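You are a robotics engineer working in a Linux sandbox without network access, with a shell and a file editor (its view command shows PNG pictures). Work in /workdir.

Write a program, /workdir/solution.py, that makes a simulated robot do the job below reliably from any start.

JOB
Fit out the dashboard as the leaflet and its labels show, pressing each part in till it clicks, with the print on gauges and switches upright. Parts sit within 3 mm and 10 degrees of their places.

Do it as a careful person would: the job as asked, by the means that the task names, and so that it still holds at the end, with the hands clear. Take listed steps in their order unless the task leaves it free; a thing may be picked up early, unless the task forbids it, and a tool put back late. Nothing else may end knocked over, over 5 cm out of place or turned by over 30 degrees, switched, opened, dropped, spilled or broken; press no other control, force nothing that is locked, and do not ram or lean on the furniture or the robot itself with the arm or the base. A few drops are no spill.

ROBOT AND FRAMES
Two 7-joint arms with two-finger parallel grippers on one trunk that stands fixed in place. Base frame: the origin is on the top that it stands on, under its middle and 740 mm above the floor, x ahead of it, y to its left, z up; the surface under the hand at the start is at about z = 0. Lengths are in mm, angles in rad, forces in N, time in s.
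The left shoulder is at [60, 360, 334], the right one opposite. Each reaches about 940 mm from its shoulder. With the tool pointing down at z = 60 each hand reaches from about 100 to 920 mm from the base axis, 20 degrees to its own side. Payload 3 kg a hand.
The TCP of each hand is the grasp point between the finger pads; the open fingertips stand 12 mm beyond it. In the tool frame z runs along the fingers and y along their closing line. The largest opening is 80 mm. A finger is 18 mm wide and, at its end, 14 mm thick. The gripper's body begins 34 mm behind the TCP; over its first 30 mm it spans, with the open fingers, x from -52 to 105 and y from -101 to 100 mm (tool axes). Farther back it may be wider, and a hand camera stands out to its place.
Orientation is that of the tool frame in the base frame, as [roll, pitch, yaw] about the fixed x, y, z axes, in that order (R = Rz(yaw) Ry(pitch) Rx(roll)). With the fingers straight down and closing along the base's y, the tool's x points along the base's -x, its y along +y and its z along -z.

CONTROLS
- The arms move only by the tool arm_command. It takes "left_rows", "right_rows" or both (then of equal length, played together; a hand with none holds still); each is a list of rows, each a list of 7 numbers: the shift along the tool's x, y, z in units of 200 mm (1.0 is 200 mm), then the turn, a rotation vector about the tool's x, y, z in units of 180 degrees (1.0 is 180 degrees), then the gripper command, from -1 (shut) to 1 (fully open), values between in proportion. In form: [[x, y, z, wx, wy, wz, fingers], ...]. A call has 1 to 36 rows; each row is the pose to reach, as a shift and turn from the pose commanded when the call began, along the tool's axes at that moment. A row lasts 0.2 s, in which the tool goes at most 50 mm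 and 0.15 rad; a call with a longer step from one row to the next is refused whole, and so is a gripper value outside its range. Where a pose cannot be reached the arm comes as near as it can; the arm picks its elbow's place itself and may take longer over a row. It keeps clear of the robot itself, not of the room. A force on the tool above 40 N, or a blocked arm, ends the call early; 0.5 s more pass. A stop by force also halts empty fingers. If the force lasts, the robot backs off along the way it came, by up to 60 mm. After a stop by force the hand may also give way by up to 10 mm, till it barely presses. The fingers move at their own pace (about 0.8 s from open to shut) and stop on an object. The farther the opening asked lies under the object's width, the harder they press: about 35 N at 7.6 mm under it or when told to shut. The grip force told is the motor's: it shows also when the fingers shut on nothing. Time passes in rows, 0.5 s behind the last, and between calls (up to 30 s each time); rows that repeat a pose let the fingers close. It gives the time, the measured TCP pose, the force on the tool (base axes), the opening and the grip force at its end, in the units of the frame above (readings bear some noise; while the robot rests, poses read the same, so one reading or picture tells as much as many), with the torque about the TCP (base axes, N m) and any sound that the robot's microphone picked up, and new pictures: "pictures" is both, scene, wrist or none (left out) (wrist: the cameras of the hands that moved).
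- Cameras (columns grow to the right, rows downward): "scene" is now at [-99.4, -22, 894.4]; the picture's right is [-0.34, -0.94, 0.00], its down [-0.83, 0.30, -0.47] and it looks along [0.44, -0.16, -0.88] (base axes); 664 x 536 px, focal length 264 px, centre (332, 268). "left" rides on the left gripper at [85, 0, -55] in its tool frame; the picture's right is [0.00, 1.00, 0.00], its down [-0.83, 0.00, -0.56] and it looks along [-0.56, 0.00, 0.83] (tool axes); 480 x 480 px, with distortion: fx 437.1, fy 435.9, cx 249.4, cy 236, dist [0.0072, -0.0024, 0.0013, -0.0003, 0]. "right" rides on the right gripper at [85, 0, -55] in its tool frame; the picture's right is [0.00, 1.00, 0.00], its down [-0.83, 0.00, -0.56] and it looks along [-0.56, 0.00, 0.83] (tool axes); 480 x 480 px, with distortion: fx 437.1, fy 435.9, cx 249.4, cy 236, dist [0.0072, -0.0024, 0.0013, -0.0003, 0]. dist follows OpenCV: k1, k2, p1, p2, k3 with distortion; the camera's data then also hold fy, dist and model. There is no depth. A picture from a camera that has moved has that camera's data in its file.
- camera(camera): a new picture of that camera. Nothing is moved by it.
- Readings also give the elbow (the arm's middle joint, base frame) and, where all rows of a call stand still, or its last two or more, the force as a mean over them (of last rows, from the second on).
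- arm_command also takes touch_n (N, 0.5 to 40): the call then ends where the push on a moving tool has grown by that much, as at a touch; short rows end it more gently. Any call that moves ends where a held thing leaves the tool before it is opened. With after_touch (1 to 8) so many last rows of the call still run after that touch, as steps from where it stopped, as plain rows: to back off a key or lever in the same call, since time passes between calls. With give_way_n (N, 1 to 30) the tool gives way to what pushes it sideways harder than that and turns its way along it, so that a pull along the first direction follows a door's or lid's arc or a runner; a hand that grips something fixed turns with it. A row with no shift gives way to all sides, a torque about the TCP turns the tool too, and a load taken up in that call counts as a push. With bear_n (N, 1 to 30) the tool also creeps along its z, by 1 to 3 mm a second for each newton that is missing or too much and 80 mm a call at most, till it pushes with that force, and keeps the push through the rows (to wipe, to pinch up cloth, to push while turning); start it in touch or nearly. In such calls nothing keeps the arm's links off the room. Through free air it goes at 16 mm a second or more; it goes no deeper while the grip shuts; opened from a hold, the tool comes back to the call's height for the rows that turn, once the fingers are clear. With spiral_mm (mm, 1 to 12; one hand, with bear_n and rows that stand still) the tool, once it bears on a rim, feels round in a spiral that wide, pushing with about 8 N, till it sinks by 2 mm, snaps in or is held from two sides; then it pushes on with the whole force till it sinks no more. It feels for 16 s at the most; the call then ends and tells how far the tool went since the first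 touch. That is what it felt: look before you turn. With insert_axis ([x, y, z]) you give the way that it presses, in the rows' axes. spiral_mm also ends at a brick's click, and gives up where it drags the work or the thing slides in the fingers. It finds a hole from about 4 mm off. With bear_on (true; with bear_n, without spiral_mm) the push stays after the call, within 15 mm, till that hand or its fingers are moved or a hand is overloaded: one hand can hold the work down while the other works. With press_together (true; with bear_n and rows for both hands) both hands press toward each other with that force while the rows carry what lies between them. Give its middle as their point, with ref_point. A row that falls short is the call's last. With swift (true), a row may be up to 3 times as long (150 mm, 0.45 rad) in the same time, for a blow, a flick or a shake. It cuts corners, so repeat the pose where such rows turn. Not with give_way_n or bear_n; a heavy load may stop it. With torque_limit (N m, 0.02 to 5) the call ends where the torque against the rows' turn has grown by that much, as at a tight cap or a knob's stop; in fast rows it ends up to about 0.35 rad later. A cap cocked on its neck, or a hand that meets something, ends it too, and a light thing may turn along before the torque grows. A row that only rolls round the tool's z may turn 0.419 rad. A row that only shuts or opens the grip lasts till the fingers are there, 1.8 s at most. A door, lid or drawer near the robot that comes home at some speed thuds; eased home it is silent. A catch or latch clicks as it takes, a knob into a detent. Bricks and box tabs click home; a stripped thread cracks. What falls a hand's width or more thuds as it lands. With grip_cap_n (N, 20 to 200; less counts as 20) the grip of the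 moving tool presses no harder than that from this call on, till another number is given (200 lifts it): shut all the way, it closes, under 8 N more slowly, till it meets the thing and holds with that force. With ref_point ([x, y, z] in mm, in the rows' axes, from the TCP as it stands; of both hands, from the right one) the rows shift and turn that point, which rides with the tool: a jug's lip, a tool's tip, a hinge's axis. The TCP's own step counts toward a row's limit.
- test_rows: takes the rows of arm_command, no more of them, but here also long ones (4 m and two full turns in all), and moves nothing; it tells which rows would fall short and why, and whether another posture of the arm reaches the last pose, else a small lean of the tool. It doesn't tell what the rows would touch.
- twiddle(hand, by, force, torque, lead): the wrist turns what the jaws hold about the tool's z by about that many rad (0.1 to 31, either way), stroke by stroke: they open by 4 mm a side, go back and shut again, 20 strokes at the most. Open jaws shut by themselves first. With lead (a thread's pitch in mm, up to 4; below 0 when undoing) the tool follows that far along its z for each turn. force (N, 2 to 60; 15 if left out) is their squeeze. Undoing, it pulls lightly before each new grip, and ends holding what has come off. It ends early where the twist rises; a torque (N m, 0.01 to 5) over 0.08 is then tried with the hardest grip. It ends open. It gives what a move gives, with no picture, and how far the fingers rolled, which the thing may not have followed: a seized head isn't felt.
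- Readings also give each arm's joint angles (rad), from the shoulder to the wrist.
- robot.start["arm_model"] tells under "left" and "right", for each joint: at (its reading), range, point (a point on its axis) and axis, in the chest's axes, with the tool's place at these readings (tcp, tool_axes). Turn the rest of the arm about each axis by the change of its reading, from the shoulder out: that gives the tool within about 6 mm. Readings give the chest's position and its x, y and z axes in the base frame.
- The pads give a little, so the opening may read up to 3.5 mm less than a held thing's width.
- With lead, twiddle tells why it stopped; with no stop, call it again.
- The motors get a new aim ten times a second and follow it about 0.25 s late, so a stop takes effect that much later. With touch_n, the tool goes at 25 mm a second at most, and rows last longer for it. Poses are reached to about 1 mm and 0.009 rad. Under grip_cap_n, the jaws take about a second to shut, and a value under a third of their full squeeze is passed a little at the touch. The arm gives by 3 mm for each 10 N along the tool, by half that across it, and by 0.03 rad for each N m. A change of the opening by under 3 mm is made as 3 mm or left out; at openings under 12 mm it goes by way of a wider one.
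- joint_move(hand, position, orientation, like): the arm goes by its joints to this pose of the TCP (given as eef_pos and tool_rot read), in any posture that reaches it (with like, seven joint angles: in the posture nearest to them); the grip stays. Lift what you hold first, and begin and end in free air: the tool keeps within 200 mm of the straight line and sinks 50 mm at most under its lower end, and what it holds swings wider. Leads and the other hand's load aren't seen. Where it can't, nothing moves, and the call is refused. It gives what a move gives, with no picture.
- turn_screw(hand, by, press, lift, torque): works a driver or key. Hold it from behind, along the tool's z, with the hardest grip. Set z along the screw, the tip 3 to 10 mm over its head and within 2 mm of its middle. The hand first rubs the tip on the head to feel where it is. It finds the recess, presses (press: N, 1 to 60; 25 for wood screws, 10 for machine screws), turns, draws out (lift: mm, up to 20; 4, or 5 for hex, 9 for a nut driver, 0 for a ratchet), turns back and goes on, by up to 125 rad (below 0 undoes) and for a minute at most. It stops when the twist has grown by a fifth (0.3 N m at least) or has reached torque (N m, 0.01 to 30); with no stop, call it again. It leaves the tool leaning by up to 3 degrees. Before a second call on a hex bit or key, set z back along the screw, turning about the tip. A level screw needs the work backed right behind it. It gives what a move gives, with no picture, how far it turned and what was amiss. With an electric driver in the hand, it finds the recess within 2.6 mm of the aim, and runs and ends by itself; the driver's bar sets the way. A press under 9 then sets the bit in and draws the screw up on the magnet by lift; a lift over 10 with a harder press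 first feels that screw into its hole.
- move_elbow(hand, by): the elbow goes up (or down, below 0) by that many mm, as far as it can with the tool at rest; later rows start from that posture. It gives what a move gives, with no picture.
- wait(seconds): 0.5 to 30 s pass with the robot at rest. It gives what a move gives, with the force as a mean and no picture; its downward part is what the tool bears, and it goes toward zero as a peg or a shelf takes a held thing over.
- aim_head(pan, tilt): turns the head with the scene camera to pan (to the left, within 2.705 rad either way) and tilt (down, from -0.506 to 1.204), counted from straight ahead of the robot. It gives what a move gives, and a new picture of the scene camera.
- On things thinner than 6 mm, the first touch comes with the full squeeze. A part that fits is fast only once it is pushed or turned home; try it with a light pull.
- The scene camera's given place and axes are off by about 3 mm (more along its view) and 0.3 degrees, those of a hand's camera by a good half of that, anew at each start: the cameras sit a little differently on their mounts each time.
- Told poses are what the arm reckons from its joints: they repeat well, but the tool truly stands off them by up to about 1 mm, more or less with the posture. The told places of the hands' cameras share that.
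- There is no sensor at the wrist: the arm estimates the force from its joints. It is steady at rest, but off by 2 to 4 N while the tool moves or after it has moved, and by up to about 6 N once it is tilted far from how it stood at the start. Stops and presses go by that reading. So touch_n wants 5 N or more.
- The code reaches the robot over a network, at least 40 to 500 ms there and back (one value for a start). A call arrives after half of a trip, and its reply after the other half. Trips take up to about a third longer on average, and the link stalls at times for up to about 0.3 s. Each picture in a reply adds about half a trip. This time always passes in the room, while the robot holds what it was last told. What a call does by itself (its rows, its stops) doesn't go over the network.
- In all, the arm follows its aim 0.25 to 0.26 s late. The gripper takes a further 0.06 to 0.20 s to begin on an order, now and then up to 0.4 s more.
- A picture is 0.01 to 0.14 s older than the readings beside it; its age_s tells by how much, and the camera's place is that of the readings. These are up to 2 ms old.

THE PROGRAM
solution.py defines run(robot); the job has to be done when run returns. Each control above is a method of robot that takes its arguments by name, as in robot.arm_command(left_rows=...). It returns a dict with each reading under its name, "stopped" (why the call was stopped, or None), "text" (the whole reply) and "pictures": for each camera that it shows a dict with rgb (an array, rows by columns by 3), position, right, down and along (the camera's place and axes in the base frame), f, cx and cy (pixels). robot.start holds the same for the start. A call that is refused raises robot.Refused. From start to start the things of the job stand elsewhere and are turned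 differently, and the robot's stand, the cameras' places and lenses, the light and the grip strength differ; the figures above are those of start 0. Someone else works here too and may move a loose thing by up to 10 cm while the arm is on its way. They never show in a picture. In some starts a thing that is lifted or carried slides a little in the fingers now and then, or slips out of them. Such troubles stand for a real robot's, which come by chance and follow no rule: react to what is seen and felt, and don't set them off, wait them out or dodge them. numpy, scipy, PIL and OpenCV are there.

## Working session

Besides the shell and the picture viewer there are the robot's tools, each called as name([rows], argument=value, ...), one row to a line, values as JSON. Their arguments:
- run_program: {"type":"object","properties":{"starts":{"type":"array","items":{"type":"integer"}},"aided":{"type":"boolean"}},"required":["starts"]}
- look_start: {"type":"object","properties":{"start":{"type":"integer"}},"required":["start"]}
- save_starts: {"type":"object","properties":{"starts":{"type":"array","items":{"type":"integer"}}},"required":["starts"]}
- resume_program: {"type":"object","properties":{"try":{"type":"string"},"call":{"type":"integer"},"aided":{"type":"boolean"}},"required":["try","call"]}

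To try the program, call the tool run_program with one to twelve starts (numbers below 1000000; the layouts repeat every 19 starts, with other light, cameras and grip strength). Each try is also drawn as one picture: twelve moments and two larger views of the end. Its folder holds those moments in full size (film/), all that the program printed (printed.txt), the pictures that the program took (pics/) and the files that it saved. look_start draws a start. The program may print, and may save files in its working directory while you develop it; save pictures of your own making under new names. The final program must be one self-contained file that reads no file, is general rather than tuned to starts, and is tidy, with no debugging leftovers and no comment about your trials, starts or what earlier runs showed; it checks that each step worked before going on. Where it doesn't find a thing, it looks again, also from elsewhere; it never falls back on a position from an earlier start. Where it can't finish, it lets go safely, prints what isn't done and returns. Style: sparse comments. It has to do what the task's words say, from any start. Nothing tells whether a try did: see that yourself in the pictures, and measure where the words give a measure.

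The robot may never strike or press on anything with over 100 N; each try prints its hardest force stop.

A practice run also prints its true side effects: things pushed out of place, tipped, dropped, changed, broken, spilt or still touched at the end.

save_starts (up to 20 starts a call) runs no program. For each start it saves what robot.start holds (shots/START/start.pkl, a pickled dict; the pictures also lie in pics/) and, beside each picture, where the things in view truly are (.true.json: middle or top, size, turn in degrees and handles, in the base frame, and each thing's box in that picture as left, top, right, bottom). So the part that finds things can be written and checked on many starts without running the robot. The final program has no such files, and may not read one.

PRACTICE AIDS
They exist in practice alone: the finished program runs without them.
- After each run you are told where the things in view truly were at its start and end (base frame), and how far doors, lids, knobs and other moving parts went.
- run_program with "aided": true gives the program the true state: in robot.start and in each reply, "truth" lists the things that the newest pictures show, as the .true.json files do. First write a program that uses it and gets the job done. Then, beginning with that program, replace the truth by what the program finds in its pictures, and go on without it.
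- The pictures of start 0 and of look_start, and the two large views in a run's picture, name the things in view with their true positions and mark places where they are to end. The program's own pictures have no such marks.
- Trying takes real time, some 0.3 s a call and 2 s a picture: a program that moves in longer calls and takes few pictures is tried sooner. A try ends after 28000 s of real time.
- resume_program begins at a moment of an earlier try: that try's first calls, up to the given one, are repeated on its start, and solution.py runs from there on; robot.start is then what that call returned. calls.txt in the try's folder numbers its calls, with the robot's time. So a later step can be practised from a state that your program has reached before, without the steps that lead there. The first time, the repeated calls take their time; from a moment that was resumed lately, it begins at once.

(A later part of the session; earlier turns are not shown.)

```bash
cd /workdir && cat src/p3_shapes.py src/p4_picture.py
```

```text
# ---------------------------------------------------------------- shapes

COLOURS = dict(bench=(110, 128, 110), black=(36, 36, 35), hollow=(18, 18, 18), dark=(56, 56, 56),
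               slate=(90, 96, 100), grey=(132, 134, 135), steel=(150, 151, 143), glass=(106, 122, 114),
               white=(230, 230, 220), paper=(190, 188, 175), red=(190, 52, 46), orange=(225, 120, 45),
               yellow=(210, 180, 45), green=(50, 135, 70), blue=(55, 95, 175), purple=(115, 60, 140),
               tan=(190, 155, 100), wood=(145, 110, 70))


def tone(rgb):
    """Lightness and two tints, all 0 for the bench."""
    level = np.log((np.asarray(rgb, np.float32) + 20) / np.add(COLOURS["bench"], 20, dtype=np.float32))
    return level @ np.array([[1 / 6, 1, 0], [1 / 6, -1, -1], [1 / 6, 0, 1]], np.float32)


def circle(radius, x=0.0, y=0.0):
    angles = np.arange(32) * np.pi / 16
    return np.column_stack([x + radius * np.cos(angles), y + radius * np.sin(angles)])


def oblong(width, length, x=0.0, y=0.0, yaw=0.0):
    corners = np.array([(-1, -1, 0), (1, -1, 0), (1, 1, 0), (-1, 1, 0)]) * (width / 2, length / 2, 0)
    return carry(flat(x, y, 0, yaw), corners)[:, :2]


class Solid:
    """A convex prism, or a hole of that form; its top may have another outline and a slope."""

    def __init__(self, outline, low, high, colour, top=None, slope=0.0, hole=False):
        top = outline if top is None else top
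        self.foot = np.column_stack([outline, np.full(len(outline), low)])
        self.head = np.column_stack([top, high + slope * top[:, 1]])
        along = np.roll(self.foot, -1, 0) - self.foot
        self.normal = np.vstack([np.cross(along, self.head - self.foot), -UP, (0, -slope, 1)])
        self.normal /= norm(self.normal, axis=1, keepdims=True)
        self.offset = np.sum(self.normal * np.vstack([self.foot, self.foot[0], self.head[0]]), 1)
        self.colours = [colour] * len(outline) + ["hollow" if hole else colour, colour]
        self.corners = np.vstack([self.foot, self.head])
        self.middle = self.corners.mean(0)
        self.radius = norm(self.corners - self.middle, axis=1).max()
        self.hole = hole

    def placed(self, T):
        new = copy.copy(self)
        new.foot, new.head, new.corners, new.middle = (carry(T, p) for p in (self.foot, self.head, self.corners, self.middle))
        new.normal = self.normal @ T[:3, :3].T
        new.offset = self.offset + new.normal @ T[:3, 3]
        return new

    def edges(self, spacing):
        """Points on the edges, each with its direction and its two faces."""
        n = len(self.foot)
        for k in range(n):
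            after = (k + 1) % n
            for a, b, faces in ((self.foot[k], self.foot[after], (k, n)),
                                (self.head[k], self.head[after], (k, n if self.hole else n + 1)),
                                (self.foot[after], self.head[after], (k, after))):
                count = round(norm(b - a) / spacing + 0.25)
                for share in (np.arange(count) + 0.5) / max(count, 1):
                    yield a + share * (b - a), (b - a) / norm(b - a), faces

    def gap(self, points):
        outside = points @ self.normal.T - self.offset
        side, end = outside[:, :-2].max(1), outside[:, -2:].max(1)
        return np.where((side > 0) & (end > 0), np.hypot(side, end), np.maximum(side, end))

    def meet(self, origin, rays):
        """Depth and face at which rays of unit length meet it."""
        slant = rays @ self.normal.T
        depth = (self.offset - self.normal @ origin) / np.where(slant == 0, 1e-9, slant)
        enter, leave = np.where(slant < 0, depth, -np.inf), np.where(slant < 0, np.inf, depth)
        near, face = enter.max(1), enter.argmax(1)
        met = (near < leave.min(1)) & (near > 0)
        if self.hole:
            met, face = met & (face == len(self.normal) - 1), leave.argmin(1)
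        return np.where(met, near, np.inf), face


class Shape:
    """Coloured solids in one frame."""

    def __init__(self, solids, spacing=2.5):
        self.solids = solids
        self.first = np.cumsum([0] + [len(s.normal) for s in solids])
        self.tones = tone([COLOURS[c] for s in solids for c in s.colours])
        self.normals = np.vstack([-s.normal if s.hole else s.normal for s in solids])
        self.corners = np.vstack([s.corners for s in solids if not s.hole])
        low, high = self.corners.min(0), self.corners.max(0)
        self.middle, self.size = (low + high) / 2, high - low
        self.radius = norm(self.corners - self.middle, axis=1).max()
        out = norm(self.corners[:, :2], axis=1)
        self.waist = self.corners[out > out.max() - 0.1].mean(0)
        edges = [(point, way, np.add(faces, first)) for s, first in zip(solids, self.first)
                 for point, way, faces in s.edges(spacing)]
        self.points, self.ways, self.sides = (np.array(c) for c in zip(*edges))

    def grounded(self, T):
        return raised(T, -carry(T, self.corners)[:, 2].min())

    def lying(self, down):
        """Its pose on a level surface, with about this direction of its own pointing down."""
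        planes = ConvexHull(self.corners).equations
        planes = planes[planes[:, :3] @ down > 0.9 * norm(down)]
        normal = planes[(planes @ (*self.middle, 1)).argmax(), :3]
        return self.grounded(pose(turn=Rotation.align_vectors([-UP], [normal])[0].as_rotvec()))


def joined(things, spacing=2.5):
    return Shape([solid.placed(T) for shape, T in things for solid in shape.solids], spacing)


def render(things, origin, rays):
    """What rays meet among (shape, pose) pairs: the thing's number or -1, the face and the tone."""
    depth, tones = np.full(len(rays), np.inf), np.zeros((len(rays), 3), np.float32)
    which, face = np.full(len(rays), -1), np.zeros(len(rays), int)
    for number, (shape, T) in enumerate(things):
        start, ways = carry(inv(T), origin), rays @ T[:3, :3]
        shaded = shape.tones + np.outer(0.25 * (shape.normals @ T[2, :3] - 1), (1, 0, 0))
        for solid, first in zip(shape.solids, shape.first):
            to = solid.middle - start
            near = np.flatnonzero(to @ to - (ways @ to) ** 2 < solid.radius ** 2)
            if len(near):
                far, met = solid.meet(start, ways[near])
                front = far < depth[near]
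                near, met = near[front], met[front] + first
                depth[near], which[near], face[near], tones[near] = far[front], number, met, shaded[met]
    return which, face, tones


def clearance(balls, things):
    """Least distance from the balls to the (shape, pose) pairs."""
    least = np.inf
    for shape, T in things:
        centres = carry(inv(T), balls[:, :3])
        if (norm(centres - shape.middle, axis=1) - balls[:, 3]).min() < shape.radius + 30:
            least = min(least, *((s.gap(centres) - balls[:, 3]).min() for s in shape.solids if not s.hole))
    return least


def finger_outlines(opening):
    """Corners of convex pieces that cover the fingers, in the tool frame."""
    tip = [(x, y, z) for x in (-9.5, 9.5) for y, z in ((0, -13), (0, 12.5), (16, 12.5), (20, -13))]
    root = [(x, y, z) for x in (-12, 12) for y, z in ((4, -10), (20, -10), (4, -40), (70, -40))]
    return [(np.array(piece) + (0, opening / 2, 0)) * (1, side, 1) for piece in (tip, root) for side in (-1, 1)]


def gauge(colour):
    return Shape([Solid(circle(25.7), 0, 31, "steel"), Solid(circle(29), 31, 37.5, "glass"),
                  Solid(circle(29), 37.5, 39.8, "steel", circle(27)), Solid(circle(25.2), 39.8, 40, colour)])


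def switch(colour):
    return Shape([Solid(oblong(19.4, 35.4), 0, 22.5, "black"), Solid(oblong(24.4, 47), 22.5, 25.3, "black"),
                  Solid(oblong(22.3, 42.3), 25.3, 34.4, colour, slope=0.1),
                  Solid(oblong(12.5, 5.5, 0, 12.1), 34.4, 34.5, "black", slope=0.1)])


def fuse(colour):
    return Shape([Solid(oblong(5.2, 0.8, x), 0, 6.3, "steel") for x in (-4.65, 4.65)]
                 + [Solid(oblong(17.3, 3.6), 6.3, 16.8, colour), Solid(oblong(19, 5), 16.8, 18.7, colour)], 1.2)


def label(colour, width, length):
    return Shape([Solid(oblong(width, length), 0.4, 0.5, colour)])


SWITCH_COLOURS = dict(NAV="green", ANCHOR="white", BILGE="blue", HORN="red", DECK="yellow", PUMP="orange")
FUSE_COLOURS = {"5 A": "tan", "3 A": "purple", "10 A": "red", "15 A": "blue", "20 A": "yellow", "30 A": "green"}
COLUMNS = -120 + 39.0 * np.arange(6)
PANEL_TOP = 46.0
PANEL = Shape(
    [Solid(oblong(300, 216), -5, 0, "slate"), Solid(oblong(300, 216), -PANEL_TOP, -5, "wood"),
     Solid(oblong(224, 18, -22.5, -78), 0, 9, "dark")]
    + [Solid(circle(r, u, v), -5, 0.01, "slate", hole=True)
       for u, v, r in ((-100, 66, 26.1), (-27, 66, 26.1), (46, 66, 26.1), (115, 68, 14.15), (121, -8, 11.25))]
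    + [Solid(oblong(21.6, 37.3, u, -8), -5, 0.01, "slate", hole=True) for u in COLUMNS]
    + [Solid(oblong(15.9, 3.4, u, -78), 2, 9.01, "black", hole=True) for u in COLUMNS], 4)
STAND = Shape([Solid(oblong(222, 44), 0, 3.2, "black"), Solid(oblong(222, 44), 3.2, 15.7, "wood")])
STAND_SLOTS = [flat(x, 0, 9.4) for x in range(-90, 91, 36)]
SLOTS = Shape([Solid(oblong(15.9, 3.4, slot[0, 3]), 15.7, 15.8, "hollow") for slot in STAND_SLOTS])
LEAFLET = Shape([Solid(oblong(420, 4), 0, 265, "white", oblong(420, 4, 0, 135))], 8)
COVER = Shape([Solid(oblong(231, 25), 0, 25.8, "glass")]
              + [Solid(oblong(30, 25, x), 25.8, 26, "red") for x in (-100.5, 100.5)])
OUTLET = Shape([Solid(circle(13.1), 0, 5.4, "glass"), Solid(circle(13.3), 5.4, 35.6, "black"),
                Solid(circle(17.9), 35.6, 43.6, "black"), Solid(circle(10.4), 20, 43.61, "hollow", hole=True)])
STOP = Shape([Solid(circle(10.7), 0, 26, "black"), Solid(circle(15.4), 26, 33.9, "yellow"),
              Solid(circle(12), 33.9, 40.9, "red"), Solid(circle(12), 40.9, 44, "red", circle(8))])
CAP = Shape([Solid(circle(9), 0, 8, "grey"), Solid(circle(16), 8, 15.8, "grey"),
             Solid(circle(16), 15.8, 17.2, "grey", circle(15))])
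PADS = Shape([Solid((np.array(piece) * (side, 1))[::side], 92, 92.01, "black") for side in (1, -1) for piece in (
    [(52.1, 34.0), (41.0, 35.1), (36.8, 29.1), (36.3, 27.4), (37.2, 25.8), (47.0, 25.6)],
    [(52.1, 34.0), (50.8, 42.2), (38.1, 40.4), (35.9, 38.5), (35.2, 36.1), (34.8, 32.9), (35.4, 30.2), (36.8, 29.1)],
    [(50.8, 42.2), (47.5, 48.5), (39.3, 48.5), (37.4, 42.6), (38.1, 40.0)])], 0.8)  # open, in their camera's frame
NEEDLE = carry(flat(0, -5.7, 40.4, 2.54), np.outer(np.arange(5, 21), (1, 0, 0)))


# ---------------------------------------------------------------- pictures

SHADOW = 0.22  # a step in lightness at an outline that shade alone can undo


def bench_colour(rgb):
    """The colour of the green bench in a picture, as a list that is empty where little of it shows."""
    pixels = rgb[::3, ::3].reshape(-1, 3).astype(float)
    green = np.log(pixels + 1) @ (-0.5, 1, -0.5)
    bench = (green > 0.09) & (green < 0.28) & (pixels[:, 1] > 50)
    return [np.median(pixels[bench], 0)] if bench.mean() > 0.08 else []


class Picture:
    """A picture with its camera, and the fitting of shapes to it."""

    def __init__(self, data, bench):
        self.origin = np.array(data["position"], float)
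        self.axes = Rotation.from_matrix([data["right"], data["down"], data["along"]]).as_matrix()
        self.focal = np.array([data["f"], data.get("fy", data["f"])])
        self.centre = np.array([data["cx"], data["cy"]])
        self.lens = np.array(data.get("dist", np.zeros(5)), float)
        self.tones = tone(cv2.GaussianBlur((data["rgb"] / bench * COLOURS["bench"]).astype(np.float32), (0, 0), 0.6))
        self.clear = np.ones(data["rgb"].shape[:2], np.uint8)
        self.clear[[0, 1, -2, -1]] = self.clear[:, [0, 1, -2, -1]] = 0

    def without(self, things):
        """What is left of the picture once these things are taken off it."""
        y, x = np.indices(self.clear.shape)
        seen = np.dstack([(np.dstack([x, y]) - self.centre) / self.focal, np.ones_like(x)])
        drawn = render(things, self.origin, self.rays(self.origin + seen @ self.axes))[2]
        new = copy.copy(self)
        new.tones = self.tones - cv2.GaussianBlur(drawn.reshape(self.tones.shape), (0, 0), 0.9)
        return new

    def hide(self, corners):
        cv2.fillConvexPoly(self.clear, cv2.convexHull(self.project(corners).astype(np.int32)), 0)

    def hide_balls(self, balls):
        for ball in balls[(balls[:, :3] - self.origin) @ self.axes[2] > 1.5 * balls[:, 3]]:
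            across = np.linalg.svd(self.rays(ball[:3]))[2][1:]
            self.hide(ball[:3] + circle(ball[3]) @ across)

    def misplacement(self):
        """How far a hand's camera sits from its told place, by the open pads; a list that is empty where unsure."""
        camera = pose(self.origin, Rotation.from_matrix(self.axes.T).as_rotvec())
        T, found = self.fit(PADS, camera, np.array([2, 2, 2.5, 0, 0, 0.003]), frame=camera)
        return [-(inv(camera) @ T)[:3, 3]] if found > 0.6 else []

    def project(self, points):
        seen = (points - self.origin) @ self.axes.T
        x, y = (np.clip(seen[..., k] / np.maximum(seen[..., 2], 1), -2, 2) for k in (0, 1))
        k1, k2, p1, p2, k3 = self.lens
        square = x * x + y * y
        gain = 1 + square * (k1 + square * (k2 + square * k3)) + 2 * (p1 * y + p2 * x)
        return np.stack([x * gain + p2 * square, y * gain + p1 * square], -1) * self.focal + self.centre

    def rays(self, points):
        rays = points.reshape(-1, 3) - self.origin
        return rays / norm(rays, axis=1, keepdims=True)

    def sample(self, pixels):
        return cv2.remap(self.tones, pixels.astype(np.float32), None, cv2.INTER_LINEAR, borderMode=cv2.BORDER_REPLICATE)

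    def shows(self, points):
        x, y = np.moveaxis(np.clip(np.rint(self.project(points)), 0, np.array(self.clear.shape[::-1]) - 1).astype(int), -1, 0)
        return self.clear[y, x] > 0

    def colours(self, patches, names):
        """Shares out the named colours among patches of points, each to the one it suits best."""
        seen = np.array([np.median(self.sample(self.project(patch)[None])[0], 0) for patch in patches])
        pure = tone([COLOURS[name] for name in names])
        faded = [pure + glare * (tone(COLOURS["white"]) - pure) * (0, 1, 1) for glare in (0, 0.15, 0.3, 0.45)]
        cost = norm((seen[:, None, None] - faded) * (0.7, 1, 1), axis=3).min(1)
        return {names[k]: patch for patch, k in zip(*linear_sum_assignment(cost ** 2))}

    def needle(self, T):
        """The pose of a gauge, turned so that its red needle lies as in the picture; None if that is hidden."""
        yaws = np.radians(np.arange(360))
        points = carry(T, NEEDLE @ spin(UP, yaws).swapaxes(1, 2))
        red = self.sample(self.project(points))[..., 1]
        red = np.clip((red - np.median(red, 0)) * self.shows(points), 0, 0.6).mean(1)
        peak = np.maximum(red - 0.6 * red.max(), 0)
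        return T @ flat(0, 0, 0, np.angle(peak @ np.exp(1j * yaws))) if red.max() > 0.08 else None

    def level(self, centre, cells, step):
        """A level grid round a point, and the picture's tones on it with the shade on the bench evened out."""
        ticks = step * np.arange(-cells, cells + 1)
        grid = np.stack(np.meshgrid(ticks, ticks, [0]), -1)[:, :, 0] + centre
        tones, shown = self.sample(self.project(grid)), self.shows(grid)
        bare = (shown & (norm(tones[..., 1:], axis=2) < 0.07) & (abs(tones[..., 0]) < 0.3)).astype(np.float32)
        shade, weight = (cv2.GaussianBlur(a, (0, 0), 15 / step) for a in (tones[..., 0] * bare, bare))
        tones[..., 0] -= shade / (weight + 0.02)
        return grid, tones * shown[..., None], shown.astype(np.float32)

    def likeness(self, shape, T, others):
        """How well a shape explains what the other things leave unexplained round it; 1 at best."""
        grid, tones, shown = self.level(carry(T, shape.middle), 45, shape.radius / 30)
        (which, _, drawn), (_, _, behind) = (render(things, self.origin, self.rays(grid))
                                             for things in ([(shape, T), *others], others))
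        near = (shown * cv2.dilate((which == 0).reshape(shown.shape).astype(np.uint8), np.ones((9, 9)))).ravel() > 0
        a, b = (tones.reshape(-1, 3) - behind)[near], (drawn - behind)[near]
        return 2 * np.sum(a * b) / (np.sum(a * a) + np.sum(b * b) + 0.2)

    def match(self, shape, rest, centre, radius, yaws, ground):
        """Likeness (1 at best), yaw and place of the shape, lying as rest, for each cell within radius of centre."""
        corners = carry(rest, shape.corners)
        middle, top = carry(rest, shape.middle), corners[:, 2].max()
        centre = np.array([*centre[:2], top])
        step = max(np.sort(shape.size)[1] / 36, shape.radius / 60, norm(centre - self.origin) / self.focal[0] / 1.5, radius / 160)
        margin, wide = int(max(5, np.sort(shape.size)[1] / 8) / step) + 1, int(radius / step)
        slant = norm((centre - self.origin)[:2]) / (self.origin[2] - top)
        half = int((norm((corners - middle)[:, :2], axis=1).max() + min(slant, 1.5) * np.ptp(corners[:, 2])) / step) + margin
        grid, tones, shown = self.level(centre, half + wide, step)
        energy = np.sum(tones ** 2, -1)
        rays = self.rays(grid[wide:wide + 2 * half + 1, wide:wide + 2 * half + 1])
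        brush = cv2.getStructuringElement(cv2.MORPH_ELLIPSE, (2 * margin + 1,) * 2)
        likeness = []
        for yaw in yaws:
            which, _, sprite = render([(shape, flat(*centre[:2], 0, yaw) @ flat(*-middle[:2]) @ rest)], self.origin, rays)
            mask = cv2.dilate((which >= 0).reshape(2 * half + 1, -1).astype(np.float32), brush)
            sprite[which >= 0] -= tone(COLOURS[ground])
            sprite = cv2.GaussianBlur(sprite.reshape(*mask.shape, 3), (0, 0), 0.9)
            common, there, own = (cv2.matchTemplate(a, b, cv2.TM_CCORR) for a, b in (
                (tones, sprite), (energy, mask), (0.2 + 0.8 * shown, np.sum(sprite ** 2, -1))))
            likeness.append(2 * common / (there + own + 1e-3))
        return np.max(likeness, 0), yaws[np.argmax(likeness, 0)], grid[half:-half, half:-half, :2]

    def search(self, shape, rest, centre, radius, yaws, allowed=None, count=3, ground="bench"):
        """The likeliest poses of a shape that lies as rest near centre, as (likeness, pose), best first."""
        likeness, _, places = self.match(shape, rest, centre, radius, yaws, ground)
        if allowed:
            likeness[~allowed(places)] = -1
        middle, found = carry(rest, shape.middle), []
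        for _ in range(count):
            cell = np.unravel_index(likeness.argmax(), likeness.shape)
            if likeness[cell] < 0.25:
                break
            doubt = 8 + 0.05 * norm(places[cell] - centre[:2])
            near, yaw, place = self.match(shape, rest, places[cell], doubt, yaws, ground)
            best = np.unravel_index(near.argmax(), near.shape)
            found.append((near[best], flat(*place[best], 0, yaw[best]) @ flat(*-middle[:2]) @ rest))
            likeness[norm(places - places[cell], axis=2) < max(12, shape.radius / 3)] = -1
        return sorted(found, key=lambda pair: -pair[0])

    def edges(self, shape, T, others):
        """The shape's visible edge points, their pixels, the direction across and the change of tone there."""
        points = carry(T, shape.points)
        keep = np.flatnonzero(self.shows(points))
        points, pixels = points[keep], self.project(points[keep])
        sight = self.rays(points)
        aside = np.cross(sight, shape.ways[keep] @ T[:3, :3].T)
        aside *= norm(points - self.origin, axis=1, keepdims=True) / (norm(aside, axis=1, keepdims=True) + 1e-9)
        across = self.project(points + 1e-3 * aside) - pixels
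        across /= norm(across, axis=1, keepdims=True) + 1e-9
        things = [(shape, T), *others]
        own, inner, tones = False, True, []
        for side in (-1, 1):
            which, face, _ = render(things, self.origin, self.rays(points + side * 0.3 / self.focal[0] * aside))
            own = own | ((which == 0) & (face[:, None] == shape.sides[keep]).any(1))
            which, _, seen = render(things, self.origin, self.rays(points + side * 1.5 / self.focal[0] * aside))
            inner = inner & (which == 0)
            tones.append(seen)
        change = tones[1] - tones[0]
        change[:, 0] -= np.clip(change[:, 0], -SHADOW, SHADOW) * ~inner
        good = own & (norm(change, axis=1) > 0.12)
        return shape.points[keep][good], pixels[good], across[good], change[good]

    def fit(self, shape, T, spread, others=(), frame=None):
        """Moves a shape till its edges lie on the picture's; gives the pose and the share of edges found.

        spread tells how unsure T is, as a shift and a turn in frame."""
        frame = flat(*carry(T, shape.middle)) if frame is None else frame

        def moved(d):
            return frame @ pose(*np.split(d * spread, 2)) @ inv(frame) @ T

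        d, random, found = np.zeros(6), np.random.default_rng(0), 0.0
        for wide in (1.2, 0.4, 0.12, 0, 0):
            points, pixels, across, change = self.edges(shape, moved(d), others)
            if len(points) < 12:
                return T, 0.0
            slopes = np.column_stack([np.sum((self.project(carry(moved(d + e), points)) - pixels) * across, 1) / 0.01
                                      for e in 0.01 * np.eye(6)])
            sway = wide * np.median(norm(slopes, axis=1))
            reach = int(min(4 * sway, 90)) + 4
            steps = np.arange(-reach, reach + 1)
            contrast = norm(change, axis=1, keepdims=True)
            line = self.sample(pixels[:, None] + steps[:, None] * across[:, None])
            rise = np.sum(np.gradient(line, axis=1) * change[:, None], 2) / contrast ** 2
            weight = np.minimum(contrast[:, 0], 0.4) / np.minimum(contrast, 0.4).sum()
            each = np.arange(len(points))
            if wide:
                merit = cv2.dilate(np.clip(5 * rise - 0.2, 0, 1), np.ones((1, 1 + 2 * int(sway / 6))))
                merit = cv2.GaussianBlur(merit, (0, 1), 0.6 + sway / 8)
                merit[:, [0, -1]] = 0
                trials = wide * random.normal(size=(3000, 6)) * random.uniform(0.2, 1.2, (3000, 1))
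                hits = merit[each, np.clip(np.rint(trials @ slopes.T).astype(int) + reach, 0, 2 * reach)]
                d = d + trials[(hits @ weight - 0.004 * np.sum((d + trials) ** 2, 1)).argmax()]
                continue
            peak = (rise * np.exp(-steps ** 2 / 12))[:, 1:-1].argmax(1) + 1
            before, at, after = (rise[each, peak + k] for k in (-1, 0, 1))
            off = steps[peak] + np.clip((after - before) / np.maximum(4 * at - 2 * (before + after), 1e-6), -1, 1)
            weight, shift = weight * np.clip(10 * at - 0.3, 0, 1), np.zeros(6)
            for _ in range(6):
                trust = 40 * weight / (1 + (off - slopes @ shift) ** 2)
                shift = np.linalg.solve(slopes.T @ (trust[:, None] * slopes) + np.eye(6), slopes.T @ (trust * off) - d)
            d, found = d + shift, weight @ (abs(off - slopes @ shift) < 1.5)
        return moved(d), found
```

```bash
cd /workdir && cat src/p5_world.py src/dev_head.py; cat t10.py; cat only.py; cat anom.sh; cat f.sh
```

```text
# ---------------------------------------------------------------- the things on the bench

def turns(count, whole=2 * np.pi):
    return np.arange(count) * whole / count


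@dataclass(eq=False)
class Kind:
    grips: list  # (heading of the hand, width between the pads, height of the fingertips over the foot)
    depth: float  # of the seated foot under the rim
    yaws: np.ndarray  # those to tell apart in a picture
    alike: np.ndarray  # turns that fit the seat as well
    downs: tuple = ((1, 0, 0), (0, 0, 1))  # its directions that may point down once it has toppled
    shifts: tuple = (0, 6)  # of the TCP off the middle, toward the hand
    ahead: float = 0.0  # of the TCP from the middle
    play: float = 0.0  # the twist that closing fingers may give it
    slope: float = 0.0  # of its top, along y


GAUGE = Kind([(a, 58, 26) for a in turns(12)], 30, turns(1), turns(1))
SWITCH = Kind([(a + across, width, 28) for a in turns(2) for across, width in ((0, 42), (np.pi / 2, 22.3))],
              22, turns(24), turns(1), ((1, 0, 0), (-1, 0, 0), (0, 1, 0), (0, -1, 0), (0, 0, 1)), (0, 6, 14),
              slope=0.1)
FUSE = Kind([(a, 5, 9) for a in turns(2)], 6.3, turns(12, np.pi), turns(2), ((0, 1, 0), (1, 0, 0), (0, 0, 1)), play=0.22)
LID = Kind([(a, 25.5, 12) for a in turns(2)], 9, turns(45, np.pi), turns(2), (), ahead=42)


def round_kind(width, height, depth, **more):
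    return Kind([(a, width, height) for a in turns(12)], depth, turns(1), turns(12), **more)


@dataclass(eq=False)
class Part:
    name: str
    kind: Kind
    shape: Shape
    rim: np.ndarray = None  # middle of its hole's rim, in the panel's frame
    colour: str = ""  # tells it from the others of its kind
    pose: np.ndarray = None  # where it lies loose, if that is known
    last: np.ndarray = None  # where it was lost
    sure: bool = False  # whether a hand's camera has told it from the others
    fell: bool = False  # whether it may have toppled
    absent: tuple = ()  # places where a hand's camera did not find it
    slot: np.ndarray = None  # its place in the fuse stand
    seat: np.ndarray = None  # its pose in the panel's frame, once it is in


def parts_in_order():
    gauges = [Part(name + " gauge", GAUGE, gauge(colour), flat(u, 66), colour)
              for name, colour, u in (("FUEL", "white", -100), ("VOLTS", "dark", -27), ("TRIM", "blue", 46))]
    switches = [Part(name + " switch", SWITCH, switch(colour), None, colour) for name, colour in SWITCH_COLOURS.items()]
    fuses = [Part(name + " fuse", FUSE, fuse(colour), None, colour) for name, colour in FUSE_COLOURS.items()]
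    return gauges + switches + fuses + [
        Part("fuse cover", LID, COVER, flat(-22.5, -78, 9)),
        Part("power outlet", round_kind(36, 31, 35), OUTLET, flat(115, 68)),
        Part("stop button", round_kind(30.4, 24, 26), STOP, flat(121, -8)),
        Part("outlet cap", round_kind(30, 9.5, 7, downs=((1, 0, 0), (1, 0, -1), (0, 0, 1))), CAP, flat(115, 68, 9))]


def patch(T, width, length):
    return carry(T, [(x * width, y * length, 0) for x in np.linspace(-0.5, 0.5, 9) for y in np.linspace(-0.5, 0.5, 5)])


def inside(places, T, half):
    return (abs((places - T[:2, 3]) @ T[:2, :2]) < half[:2]).all(-1)


def top_of(part, T):
    width, length, height = part.shape.size
    return patch(T @ flat(0, 0, height - 1), 0.6 * width, 0.6 * length)


class World:
    """What is known of the bench, and the looking that keeps it up to date."""

    def __init__(self, body):
        self.body = body
        self.parts = parts_in_order()
        self.stand = Part("fuse stand", Kind([], 0, turns(30, np.pi), turns(2)), STAND)
        self.board, self.labels = PANEL, []
        self.panel = self.leaflet = None
        self.bench = {camera: [] for camera in ("scene", *HANDS)}
        self.mount = {hand: [] for hand in HANDS}
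        for hand in HANDS:
            self.picture(hand, body.readings["pictures"][hand])

    def of_kind(self, kind):
        return [part for part in self.parts if part.kind is kind]

    def loose(self):
        """All that should lie on the bench by itself."""
        return [part for part in self.parts + [self.stand] if part.seat is None and part.slot is None
                and (part.kind is not FUSE or part.last is not None)]

    def things(self, without=None):
        found = [(self.board, self.panel), (LEAFLET, self.leaflet)]
        return found + [(p.shape, p.pose) for p in self.parts + [self.stand] if p.pose is not None and p is not without]

    def place(self, part, T):
        """Notes where a part lies; None where it is lost."""
        part.last, part.pose = part.last if part.pose is None else part.pose, T
        for other in self.parts if part is self.stand else ():
            if other.slot is not None:
                other.pose = None if T is None else T @ other.slot

    def picture(self, camera, data=None):
        self.body.calls = getattr(self.body, "calls", 0) + (data is None)  #dev
        data = data or self.body.robot.camera(camera=camera)["pictures"][camera]
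        seen = self.bench[camera]
        seen += bench_colour(data["rgb"])
        picture = Picture(data, np.median(seen, 0) if seen else COLOURS["bench"])
        picture.rgb, picture.bench = data["rgb"], np.median(seen, 0) if seen else COLOURS["bench"]  #dev
        for hand in HANDS:
            if hand != camera:
                picture.hide_balls(self.body.balls(hand))
                continue
            if self.body.width(hand) > 79.7:
                self.mount[hand] += picture.misplacement()
            picture.origin += np.median(self.mount[hand] or [np.zeros(3)], 0) @ picture.axes
            picture.hide_balls(self.body.fixed_balls(hand))
            for corners in finger_outlines(self.body.width(hand)):
                picture.hide(carry(self.body.tool(hand), corners))
        picture.hide_balls(MAST_BALLS[:-8])
        return picture

    def scene_pictures(self):
        """Pictures of the head camera: as it stands, then turned to either side."""
        yield self.picture("scene")
        for pan in (0.0, -0.6, 0.6):
            self.body.call("aim_head", pan=pan, tilt=1.05)
            yield self.picture("scene", self.body.readings["pictures"]["scene"])

    def find_panel(self):
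        for picture in self.scene_pictures():
            for _, T in picture.search(PANEL, flat(0, 0, PANEL_TOP), np.array([450.0, 0]), 520, turns(48), count=1):
                T, found = picture.fit(PANEL, T, np.array([8, 8, 1, 0, 0, 0.06]))
                guesses = itertools.product((-90, 0, 90), (160, 210, 260), [-PANEL_TOP], (-0.28, -0.1, 0.1, 0.28))
                fits = [picture.fit(LEAFLET, T @ flat(*guess), np.array([30, 20, 1, 0, 0, 0.07]), [(PANEL, T)])
                        for guess in guesses]
                leaflet, outline = max(fits, key=lambda fit: fit[1])
                if found > 0.6 and outline > 0.3:
                    self.panel, self.leaflet = T, leaflet
                    self.fence()
                    return picture
        raise Trouble("the dashboard and its leaflet are not in view")

    def fence(self):
        """Tells the arms what to keep clear of: the wall and its shelf, the leaflet, the next benches and all that lies low."""
        floor = raised(self.panel, -PANEL_TOP)
        self.body.walls = [box(floor, (4000, 200, 4000), (0, 570, 0))]
        self.body.tall = [box(self.leaflet @ pose(turn=(-0.471, 0, 0)), (424, 14, 301), (0, 4, 148)),
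                          box(self.leaflet, (424, 100, 160), (0, 143, 80)), box(floor, (4000, 500, 600), (0, 480, 1060))]
        self.body.tall += [box(floor, (110, 110, 125), (-670, 350, 62))]
        self.body.tall += [box(floor, (1000, 900, 640), (u, 50, 0)) for u in (-1380, 1380)]
        self.body.low = [box(floor, (4000, 4000, 90)), box(self.panel, (300, 216, 56))]

    def read_panel(self, picture):
        """Measures the panel closely and reads which colour belongs in which column."""
        T, found = picture.fit(PANEL, self.panel, np.array([6, 6, 1.5, 0, 0, 0.015]))
        rows = ((SWITCH, -50, (22, 3), -8, 0), (FUSE, -100, (24, 10.5), -78, 9))
        if found < 0.45 or not picture.shows(carry(T, [(u, row[1], 0) for u in COLUMNS for row in rows])).all():
            return False
        for kind, v, (width, length), hole, rim in rows:
            patches = [patch(T @ flat(u, v), width - 2, length - 2) for u in COLUMNS]
            columns = picture.colours(patches, [part.colour for part in self.of_kind(kind)])
            for part in self.of_kind(kind):
                u = COLUMNS[columns[part.colour]]
                part.rim = flat(u, hole, rim)
                self.labels.append((label(part.colour, width, length), flat(u, v)))
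        keep("panel", "", picture, T, found)  #dev
        shift = flat(*(T - self.panel)[:2, 3])
        for part in self.loose():
            part.pose = None if part.pose is None else shift @ part.pose
        self.panel, self.leaflet = T, shift @ self.leaflet
        self.rebuild()
        self.fence()
        return True

    def rebuild(self):
        seated = [(part.shape, part.seat) for part in self.parts if part.seat is not None and part.kind is not LID]
        self.board = joined([(PANEL, np.eye(4))] + self.labels + seated, 3)

    def on_bench(self, places):
        return inside(places, self.panel, (620, 390))

    def fits_in(self, part, T):
        """Whether no other known thing lies there."""
        spine = np.outer(np.linspace(-0.5, 0.5, 9), (max(part.shape.size[0] - part.shape.size[1], 0), 0, 0))
        others = [thing for thing in self.things(part) if part is not self.stand or thing[0].size[1] > 6]
        core = np.column_stack([carry(T, spine + part.shape.middle), np.full(9, min(5, part.shape.size[1] / 5))])
        feet = np.vstack([self.body.fixed_balls(hand) for hand in HANDS])
        return clearance(core, others) > 0 and gaps(core[:, :3], core[:, 3], feet) > 5

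    def survey(self, picture):
        """Looks for the missing parts in a picture of the head camera; each thing seen goes to its likest part."""
        picture.hide(carry(self.panel, PANEL.corners))
        picture.hide(carry(self.leaflet, LEAFLET.corners))
        found = [(likeness + part.shape.radius / 1500, part, T)
                 for part in self.loose() if part.pose is None and part.kind is not FUSE
                 for centre in carry(self.panel, [(-340, 0, 0), (340, 0, 0)])
                 for likeness, T in picture.search(part.shape, np.eye(4), centre, 320,
                                                   part.kind.yaws[::2] + yaw_of(self.panel), self.on_bench)]
        for likeness, part, T in sorted(found, key=lambda one: -one[0]):
            new = all(norm(T[:2, 3] - place) > 25 for place in part.absent)
            if part.pose is None and likeness > 0.7 and new and self.fits_in(part, T):
                self.place(part, self.facing(part, T))
                part.sure = False

    def facing(self, part, T):
        """Of the poses that look alike, the one that is turned least from how the part last lay."""
        before = next(yaw_of(A) for A in (part.pose, part.last, self.panel) if A is not None)
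        return min((T @ flat(0, 0, 0, a) for a in part.kind.alike), key=lambda A: abs(wrap(yaw_of(A) - before)))

    def holes(self, part):
        """Poses of a part that has dropped into a hole of its kind."""
        found = [self.stand.pose @ slot for slot in STAND_SLOTS if part.kind is FUSE and self.stand.pose is not None]
        return found + [self.panel @ other.rim @ flat(0, 0, 3 - part.kind.depth, turn)
                        for other in self.of_kind(part.kind) if other.seat is None for turn in turns(2)]

    def tumbles(self, picture, part, centre, radius, others):
        """Poses near centre that a fallen part may have, each with its likeness and the doubt about its tilt."""
        shape, left = part.shape, picture.without(others)
        rests = [np.eye(4)] * (part.kind is not FUSE) + [shape.lying(down) for down in part.kind.downs]
        levels = [(self.panel, (620, 390), 0, "bench"), (self.panel, PANEL.size / 2, PANEL_TOP + 3, "slate")]
        levels += [(self.stand.pose, STAND.size / 2, STAND.size[2], "wood")] * (self.stand.pose is not None)
        for (below, half, height, ground), rest in itertools.product(levels, rests):
            if inside(centre[:2], below, np.add(half, radius)):
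                yaws = (part.kind.yaws if upright(rest) else turns(24)) + yaw_of(self.panel)
                for likeness, T in left.search(shape, raised(rest, height), centre, radius, yaws,
                                               lambda places: inside(places, below, half), 2, ground):
                    if self.fits_in(part, T):
                        yield likeness, T, 0.2 if ground == "slate" else 0.1 * (rest[2, 2] < 1)
        for T in self.holes(part):
            yield picture.likeness(shape, T, others), T, 0.2 * (T[2, 3] > 15)

    def measure(self, picture, part, centre, radius, fallen=False):
        """Finds a loose part closely in a hand's picture; tells whether it is within radius of centre."""
        shape, yaws, known = part.shape, part.kind.yaws, part.last if part.pose is None else part.pose
        fuses = [(p.shape, p.slot) for p in self.parts if p.slot is not None and part is self.stand]
        others = [] if fuses else self.things(part)
        others += [(SLOTS, self.stand.pose)] * (part.kind is FUSE and self.stand.pose is not None)
        colours = [p.colour for p in self.of_kind(part.kind) if p.seat is None and p.colour]
        fallen = fallen and part is not self.stand
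        guesses = [(0.45, known, 0.1 * (known[2, 2] < 0.999))] if part.sure else []
        if fallen:
            guesses += self.tumbles(picture, part, centre, radius, others)
        elif part.kind is not FUSE:
            found = picture.search(shape, np.eye(4), centre, radius, yaws + yaw_of(self.panel))
            guesses += [(likeness, T, 0) for likeness, T in found if self.fits_in(part, T)]
        best, merit = None, 0.95
        for likeness, guess, tilt in sorted(guesses, key=lambda one: -one[0]):
            if likeness < 0.3 or likeness / 2 + 1 < merit and not fallen:
                break
            sway = 0.2 if tilt else 0.7 * np.ptp(yaws) / len(yaws)
            spread = np.array([6, 6, 4 if tilt > 0.1 else 1.5, tilt, tilt, sway])
            T, found = picture.fit(shape, guess, spread, others)
            if fuses:
                T, _ = picture.fit(joined([(shape, np.eye(4))] + fuses), T, spread / 4)
            if fallen:
                likeness = picture.likeness(shape, T, others)
                found += 0.1 * (guess is known)
                found -= 0.03 * (carry(T - guess, shape.middle)[2] / spread[2]) ** 2 + 0.3 * tilt + (likeness < 0.45)
            log(f"    guess {part.name} like {likeness:.2f} found {found:.2f} at {show(T)} down {-T[2, :3].round(2)}") if fallen and found > 0.4 else None  #dev
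            if upright(T) and guess is not known and colours and part.kind is not FUSE:
                found *= part.colour in picture.colours([top_of(part, T)], colours)
            T = picture.needle(T) if part.kind is GAUGE and upright(T) else T
            if likeness / 2 + found > merit and T is not None:
                best, merit = T, likeness / 2 + found
        if best is None:
            return False
        log(f"  see {part.name} merit {merit:.2f} at {show(best)} " + ("" if upright(best) else f"down {-best[2, :3].round(2)} ") + ("" if part.pose is None else f"moved {norm((best - part.pose)[:2, 3]):.1f}"))  #dev
        keep('see', part.name, picture, best, merit) if fallen else None  #dev
        self.place(part, self.facing(part, best) if upright(best) else best)
        part.sure = True
        for slot in STAND_SLOTS if part.kind is FUSE and upright(best) and self.stand.pose is not None else ():
            if norm((self.stand.pose @ slot - best)[:3, 3]) < 5:
                part.slot, part.fell = slot, False
        return True

    def in_sight(self, picture, part):
        points = np.vstack([top_of(part, part.pose), carry(part.pose, part.shape.corners)])
        which = render([(part.shape, part.pose)] + self.things(part), picture.origin, picture.rays(points[:45]))[0]
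        return picture.shows(points).all() and (which == 0).all() and picture.rays(points)[0, 2] < -0.6

    def update(self, picture, sought=None):
        """Checks the loose parts that should show in a hand's picture, and looks there for the missing ones."""
        for part in self.loose():
            if part.pose is not None and (part is sought or self.in_sight(picture, part)):
                middle = carry(part.pose, part.shape.middle)
                if not self.measure(picture, part, middle, 22, part.fell):
                    log(f"  LOST {part.name} at {show(part.pose)}")  #dev
                    keep('lost', part.name, picture, part.pose)  #dev
                    part.absent += (part.pose[:2, 3],)
                    self.place(part, None)
        sight = picture.axes[2] * picture.origin[2] / -picture.axes[2, 2]
        for part in self.loose():
            if part.pose is None:
                self.measure(picture, part, picture.origin + sight, 0.6 * norm(sight), part is sought and part.fell)

    def read_stand(self, picture):
        """Reads which fuse is in which slot of the stand."""
        patches = [patch(self.stand.pose @ raised(slot, 18.7), 17, 3) for slot in STAND_SLOTS]
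        if not picture.shows(np.array(patches)).all():
            return False
        slots = picture.colours(patches, list(FUSE_COLOURS.values()))
        log(f"  stand {list(slots)}")  #dev
        keep("stand", "", picture, self.stand.pose)  #dev
        for part in self.of_kind(FUSE):
            part.slot, part.sure = STAND_SLOTS[slots[part.colour]], True
        self.place(self.stand, self.stand.pose)
        return True


import pickle, time
np.set_printoptions(precision=1, suppress=True, linewidth=200)
_LOG, _KEPT, _T0 = [], [], time.time()
def log(text):
    _LOG.append(text)
    with open("log.txt", "a") as f: f.write(text + "\n")
def show(T): return np.round([*T[:3, 3], np.degrees(yaw_of(T))], 1)
def keep(*items):
    _KEPT.append(tuple({k: v for k, v in vars(i).items() if k != "tones"} if isinstance(i, Picture) else i for i in items))
def finish():
    pickle.dump(_KEPT, open("kept.pkl", "wb")); print("real %.0f s, cpu %.0f s" % (time.time() - _T0, time.process_time()))
def tell(plan, part):
    def lean(T): return np.degrees(np.arctan2(T[2, 0], -T[2, 2]))
    t = plan.take
    return (f"{'' if plan.seats else 'RELAY '}{t.hand} cost {plan.cost:.1f} width {t.width:.0f}/{t.opening:.0f} lean {lean(part.pose @ t.grasp):.0f}"
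            + (f" twist {t.twist:.2f}" if t.twist else "") + (f" shift {norm(t.grasp[:2, 3]):.0f}" if norm(t.grasp[:2, 3]) > 1 and part.kind is not LID else "")
            + (" NUDGE" if plan.put is None else "" if upright(part.pose) else f" put {lean(plan.goal @ t.grasp):.0f} down {-plan.goal[2, :3].round(2)} at {show(plan.goal)}"))
from dev import *
class F(Fake):
    def camera(s,camera): return s.start
def setup(s):
    j=Job(F(start(s))); w=j.world; w.survey(w.find_panel())
    for k,u in enumerate(COLUMNS): w.of_kind(SWITCH)[k].rim=flat(u,-8); w.of_kind(FUSE)[k].rim=flat(u,-78,9); f=w.of_kind(FUSE)[k]; f.slot=STAND_SLOTS[k]; f.pose=None if w.stand.pose is None else w.stand.pose@f.slot
    for p in w.parts:
        if p.pose is None: continue
        if p.kind is SWITCH and abs(wrap(yaw_of(p.pose)-yaw_of(w.panel)))>1.57: p.pose=p.pose@flat(0,0,0,np.pi)
        if p.kind is GAUGE: p.pose=flat(*p.pose[:3,3],yaw_of(w.panel))
    return j,w
def seat(w,p): p.pose=p.slot=None; p.seat=raised(p.rim,-p.kind.depth); w.rebuild()
def short(plan,p):
    t=plan.take; T=p.pose@t.grasp
    return ' %s%s%d%s%s:%.0f'%('' if plan.seats else 'R',t.hand[0],np.round(np.degrees(np.arcsin(T[2,0]))),'t%.1f'%t.twist if t.twist else '','s%.0f'%norm(t.grasp[:2,3]) if norm(t.grasp[:2,3])>1 and p.kind is not LID else '',plan.cost)
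if __name__=='__main__':
  for s in map(int,sys.argv[1:]):
    j,w=setup(s); line=''
    if s%19==12: w.place(w.stand,flat(116.6,156.1,0,np.radians(-120.2)))
    for p in w.parts:
        t=time.time()
        if p.pose is None: line+=' [?]'; continue
        for x,y,a in ((102.5,-247.2,-68.3),(125,-255,-58.8),(111,-223,-56)):
            if p.kind is SWITCH and norm(p.pose[:2,3]-(x,y))<12: p.pose=flat(x,y,0,np.radians(a))
        plan=j.planner.plan(p) or j.planner.nudge(p)
        line+=short(plan,p) if plan else ' [X %s %s]'%(p.name,xyz(p.pose))
        if time.time()-t>4: line+='(%.0fs)'%(time.time()-t)
        seat(w,p)
    print(s,line,flush=True)
def run(robot):
    job = Job(robot)
    try:
        job.prepare()
        for part in job.world.parts:
            if any(w in part.name for w in ONLY): job.fit_part(part)
    finally:
        finish()
    print("Not done:", ", ".join(p.name for p in job.world.parts if p.seat is None and any(w in p.name for w in ONLY)) or "nothing")
for d in runs/$1_start*; do echo "== $d $(tail -1 $d/printed.txt)"; grep -E "TROUBLE|SLIP|SLID|LOST|pop|RELAY|twist|GIVE|shut on|refused|view:" $d/log.txt | cut -c1-${2:-150} | uniq | head -${3:-12}; done
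F () 
{ 
    grep -vE "guess|  see .* moved [0-3]\.|needle|push " runs/$1/log.txt | grep -m1 -A$3 -E "$2" | cut -c1-${4:-175} | uniq;
    echo
}
```

```bash
cd /workdir && . ./f.sh; ls runs | tail -20; for s in 66 142 123; do echo "=== $s"; F 037_start$s "^PUMP" 30 170; done
```

```text
033_start85
034_start85
035_start85
036_start107
036_start123
036_start142
036_start76
036_start79
036_start80
036_start81
036_start82
036_start83
036_start84
036_start89
036_start91
037_start123
037_start142
037_start47
037_start66
037_start85
=== 66
PUMP switch: t 97 call 55 RELAY right cost 25.7 width 22/29 lean 64 shift 14
    refused right [0.68, -0.04, -0.25, 2.33, -0.03, 1.23, -0.7] [0.68, 0.04, 0.02, 2.88, 0.31, 1.32, 0.07]
    refused right [0.73, 0.01, -0.13, 2.67, 0.17, 1.28, -0.24] [0.68, 0.04, 0.02, 2.88, 0.31, 1.32, 0.07]
    refused right [0.76, 0.03, -0.09, 2.8, 0.25, 1.3, -0.05] [0.68, 0.04, 0.02, 2.88, 0.31, 1.32, 0.07]
    refused right [0.77, 0.04, -0.07, 2.84, 0.28, 1.32, 0.02] [0.68, 0.04, 0.02, 2.88, 0.31, 1.32, 0.07]
    refused right [0.77, 0.04, -0.07, 2.87, 0.3, 1.32, 0.05] [0.68, 0.04, 0.02, 2.88, 0.31, 1.32, 0.07]
TROUBLE the right arm does not get there (call 75)
PUMP switch: t 128 call 75 RELAY right cost 25.8 width 22/29 lean 56 shift 14
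    refused right [-0.85, 0.75, 1.26, 2.59, -0.38, 1.65, 0.7] [-1.14, 0.74, 1.49, 2.95, -0.44, 1.28, 0.76]
    refused right [-1.02, 0.74, 1.4, 2.8, -0.41, 1.43, 0.73] [-1.14, 0.74, 1.49, 2.95, -0.44, 1.28, 0.76]
    refused right [-1.09, 0.74, 1.46, 2.9, -0.43, 1.34, 0.74] [-1.14, 0.74, 1.49, 2.95, -0.44, 1.28, 0.76]
    refused right [-1.12, 0.74, 1.47, 2.93, -0.44, 1.31, 0.75] [-1.14, 0.74, 1.49, 2.95, -0.44, 1.28, 0.76]
    refused right [-1.13, 0.74, 1.48, 2.94, -0.44, 1.3, 0.76] [-1.14, 0.74, 1.49, 2.95, -0.44, 1.28, 0.76]
TROUBLE the right arm does not get there (call 95)
PUMP switch: t 153 call 95 RELAY right cost 27.8 width 22/29 lean 48 shift 14
    refused right [-0.97, 0.2, 1.61, 2.78, -0.11, 1.51, 0.47] [-0.31, -0.64, 1.66, 2.96, 1.14, 1.46, -0.29]
    refused right [-0.96, 0.25, 1.39, 2.67, 0.05, 1.17, 0.13] [-0.43, -1.01, 1.54, 2.95, 0.99, 1.75, -0.5]
    refused right [-0.75, 0.1, 1.58, 2.59, 0.22, 1.52, 0.06] [-0.43, -1.01, 1.54, 2.95, 0.99, 1.75, -0.5]
    refused right [-0.75, 0.1, 1.57, 2.59, 0.22, 1.52, 0.06] [-0.43, -1.01, 1.54, 2.95, 0.99, 1.75, -0.5]
    refused right [-1.04, -0.19, 1.62, 2.81, 0.55, 1.67, 0.11] [-0.43, -1.01, 1.54, 2.95, 0.99, 1.75, -0.5]
    refused right [-0.71, -0.3, 1.45, 2.9, 0.61, 1.54, 0.01] [-0.43, -1.01, 1.54, 2.95, 0.99, 1.75, -0.5]
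TROUBLE the right arm does not get there (call 119)
PUMP switch: t 182 call 119 RELAY left cost 4.9 width 45/66 lean -33 twist 0.75 NUDGE
PUMP switch: t 194 call 125 RELAY right cost 7.3 width 45/66 lean 56 twist 0.75 NUDGE
  nudge 24.2 off [-0.   0.6 -0.1]
    drift right [-0.02, -0.4, 0.0, 0.07, -0.04, 0.32, 0.03]
  see PUMP switch merit 1.39 at [ 103.2 -244.1    0.2  -25.8] 
PUMP switch: t 222 call 140 right cost 7.7 width 22/38 lean 56
  grip 21.4 of 22.3 off [-0.4 -0.2 -0.1] 

=== 142
PUMP switch: t 94 call 48 RELAY right cost 7.4 width 45/66 lean 56 twist 0.75 NUDGE
  nudge 24.0 off [-0.1  0.6 -0.3]
    drift right [-0.02, -0.4, -0.0, 0.07, -0.05, 0.32, 0.04]
  see PUMP switch merit 1.39 at [ 105.4 -241.4    0.2  -25.6] 
PUMP switch: t 126 call 66 right cost 7.1 width 22/38 lean 56
  grip 21.4 of 22.3 off [-0.7  0.4  0. ] 
  hand 0.64 [-0.4 -0.2  0. ] [ 0.  -0.6 -0. ] slid 0.93 [ 0.2 -0.1  0.9] [ 0.1 -4.7  0. ] width 21.4 SLID
  hole 0.96 [-0.3  0.4  0. ] aim [-0.3 -0.   3.6] in -0.9 of 17.5 clicks 0
  spiral 8.2 off [-0.6  9.7] clicks 0
  hand 0.79 [ 1.3 -0.6  0.4] [-0.   0.3  0.1] slid 0.76 [ 1.8 -0.5  0.2] [-0.1 -0.2  0.2] width 21.4
  hole 0.92 [-0.4  0.5 -0.1] aim [-0.1 -0.1  3.4] in 1.6 of 22.0 clicks 0
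  spiral 6.1 off [-0.6  6.4] clicks 0
  hand 0.64 [1.  0.2 1.2] [0. 0. 0.] slid 0.72 [ 1.  -1.   1.4] [-0.1 -0.2  0.4] width 21.4 SLID
  hole 0.86 [-0.3  0.3  0.1] aim [-0.1 -0.1  3.4] in 4.0 of 22.0 clicks 0
  press PUMP switch 20 {}: top [ 0.6  0.3 17.6] clicks False
  press PUMP switch 30 {}: top [ 0.6  0.3 17.6] clicks False
    ! arm_command stopped in row 3 (right hand): the force on the tool passed its limit at 40 N (the readings are from after the stop); the commanded pose is now the meas
  press PUMP switch 30 {'spiral_mm': 2}: top [-0.7  2.3 17.9] clicks False
TROUBLE the PUMP switch did not click (call 112)
  see PUMP switch merit 1.26 at [ 501.1 -354.4   39.1  -42.2] 
PUMP switch: t 241 call 114 right cost 1.7 width 42/58 lean 0
  see PUMP switch merit 1.02 at [ 491.9 -362.3   37.   -47. ] moved 12.1
PUMP switch: t 256 call 116 right cost 1.7 width 22/38 lean 27
  grip 21.2 of 22.3 off [ 0.  -0.   0.7] 
  hand 0.75 [-0.9 -0.2  0.2] [ 0.1  0.9 -0.1] slid 0.78 [-1.  -0.2  0.3] [ 0.1  1.4 -0.1] width 21.2
  hole 0.77 [-0.3  0.5  0. ] aim [ 0.4 -0.4  3. ] in 20.1 of 22.0 clicks 0

=== 123
PUMP switch: t 91 call 49 RELAY right cost 7.0 width 45/66 lean 56 twist 0.75 NUDGE
  nudge 23.9 off [-0.6 -0.3 -0. ]
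    drift right [-0.02, -0.4, 0.0, 0.07, -0.04, 0.33, 0.03]
  see PUMP switch merit 1.39 at [ 103.  -241.3    0.2  -25.5] 
PUMP switch: t 121 call 67 right cost 7.1 width 22/38 lean 56
  grip 21.3 of 22.3 off [-0.2 -0.2  0.2] 
  hand 0.69 [-0.6  0.9  0.7] [ 0.1 -0.2 -0.1] slid 0.76 [-1.6  1.   1.6] [ 0.2 -0.1 -0.3] width 21.0
  hole 0.94 [-0.6 -0.2  0.4] aim [ 0.3 -0.6  3.3] in -2.2 of 22.0 clicks 0
  spiral 4.8 off [-0.6  7.7] clicks 0
  hand 0.82 [0.3 0.5 0.8] [-0.1  0.1 -0. ] slid 0.77 [-0.1  1.6  1. ] [ 0.1  0.8 -0.4] width 21.0
  hole 0.94 [-0.4 -0.1  0.3] aim [-0.3  0.3  3.2] in 1.2 of 22.0 clicks 0
  spiral 6.1 off [-0.3  6.5] clicks 0
  hand 0.72 [0.3 0.6 1.4] [-0.1 -0.1 -0. ] slid 0.71 [-0.1  1.8  1.7] [-0.1 -0.2 -0.5] width 21.0
  hole 0.89 [-0.5 -0.2  0.2] aim [0.3 0.2 2. ] in 2.7 of 22.0 clicks 0
  press PUMP switch 20 {}: top [ 0.2  0.6 17.7] clicks False
  press PUMP switch 30 {}: top [ 0.2  0.6 17.6] clicks False
  press PUMP switch 30 {'spiral_mm': 2}: top [-2.   1.3 17.7] clicks False
TROUBLE the PUMP switch did not click (call 115)
  see PUMP switch merit 1.25 at [ 500.6 -353.6   39.6  -42.9] 
PUMP switch: t 247 call 117 right cost 3.3 width 22/38 lean -0
  LOST PUMP switch at [ 500.6 -353.6   39.6  -42.9]
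  see PUMP switch merit 1.41 at [ 503.6 -351.8   40.6  -44.9] 
PUMP switch: t 283 call 123 right cost 2.7 width 42/58 lean 0
    unlike right [0.88, -0.0, -0.88, 0.0, 0.02, -0.0, -0.01]
  see PUMP switch merit 1.01 at [ 491.  -361.3   35.2  -47.9] moved 15.8
PUMP switch: t 299 call 125 right cost 1.7 width 22/38 lean 27
  grip 21.4 of 22.3 off [ 0.   0.1 -0. ] 
  hand 0.76 [-0.4  0.1  0.1] [-0.1  0.8 -0. ] slid 0.82 [ 0.2  0.1 -0.5] [-0.3  1.7 -0.1] width 21.4
  hole 0.77 [-0.5 -0.4  0. ] aim [ 0.5 -0.1  3. ] in 20.5 of 22.0 clicks 0
```

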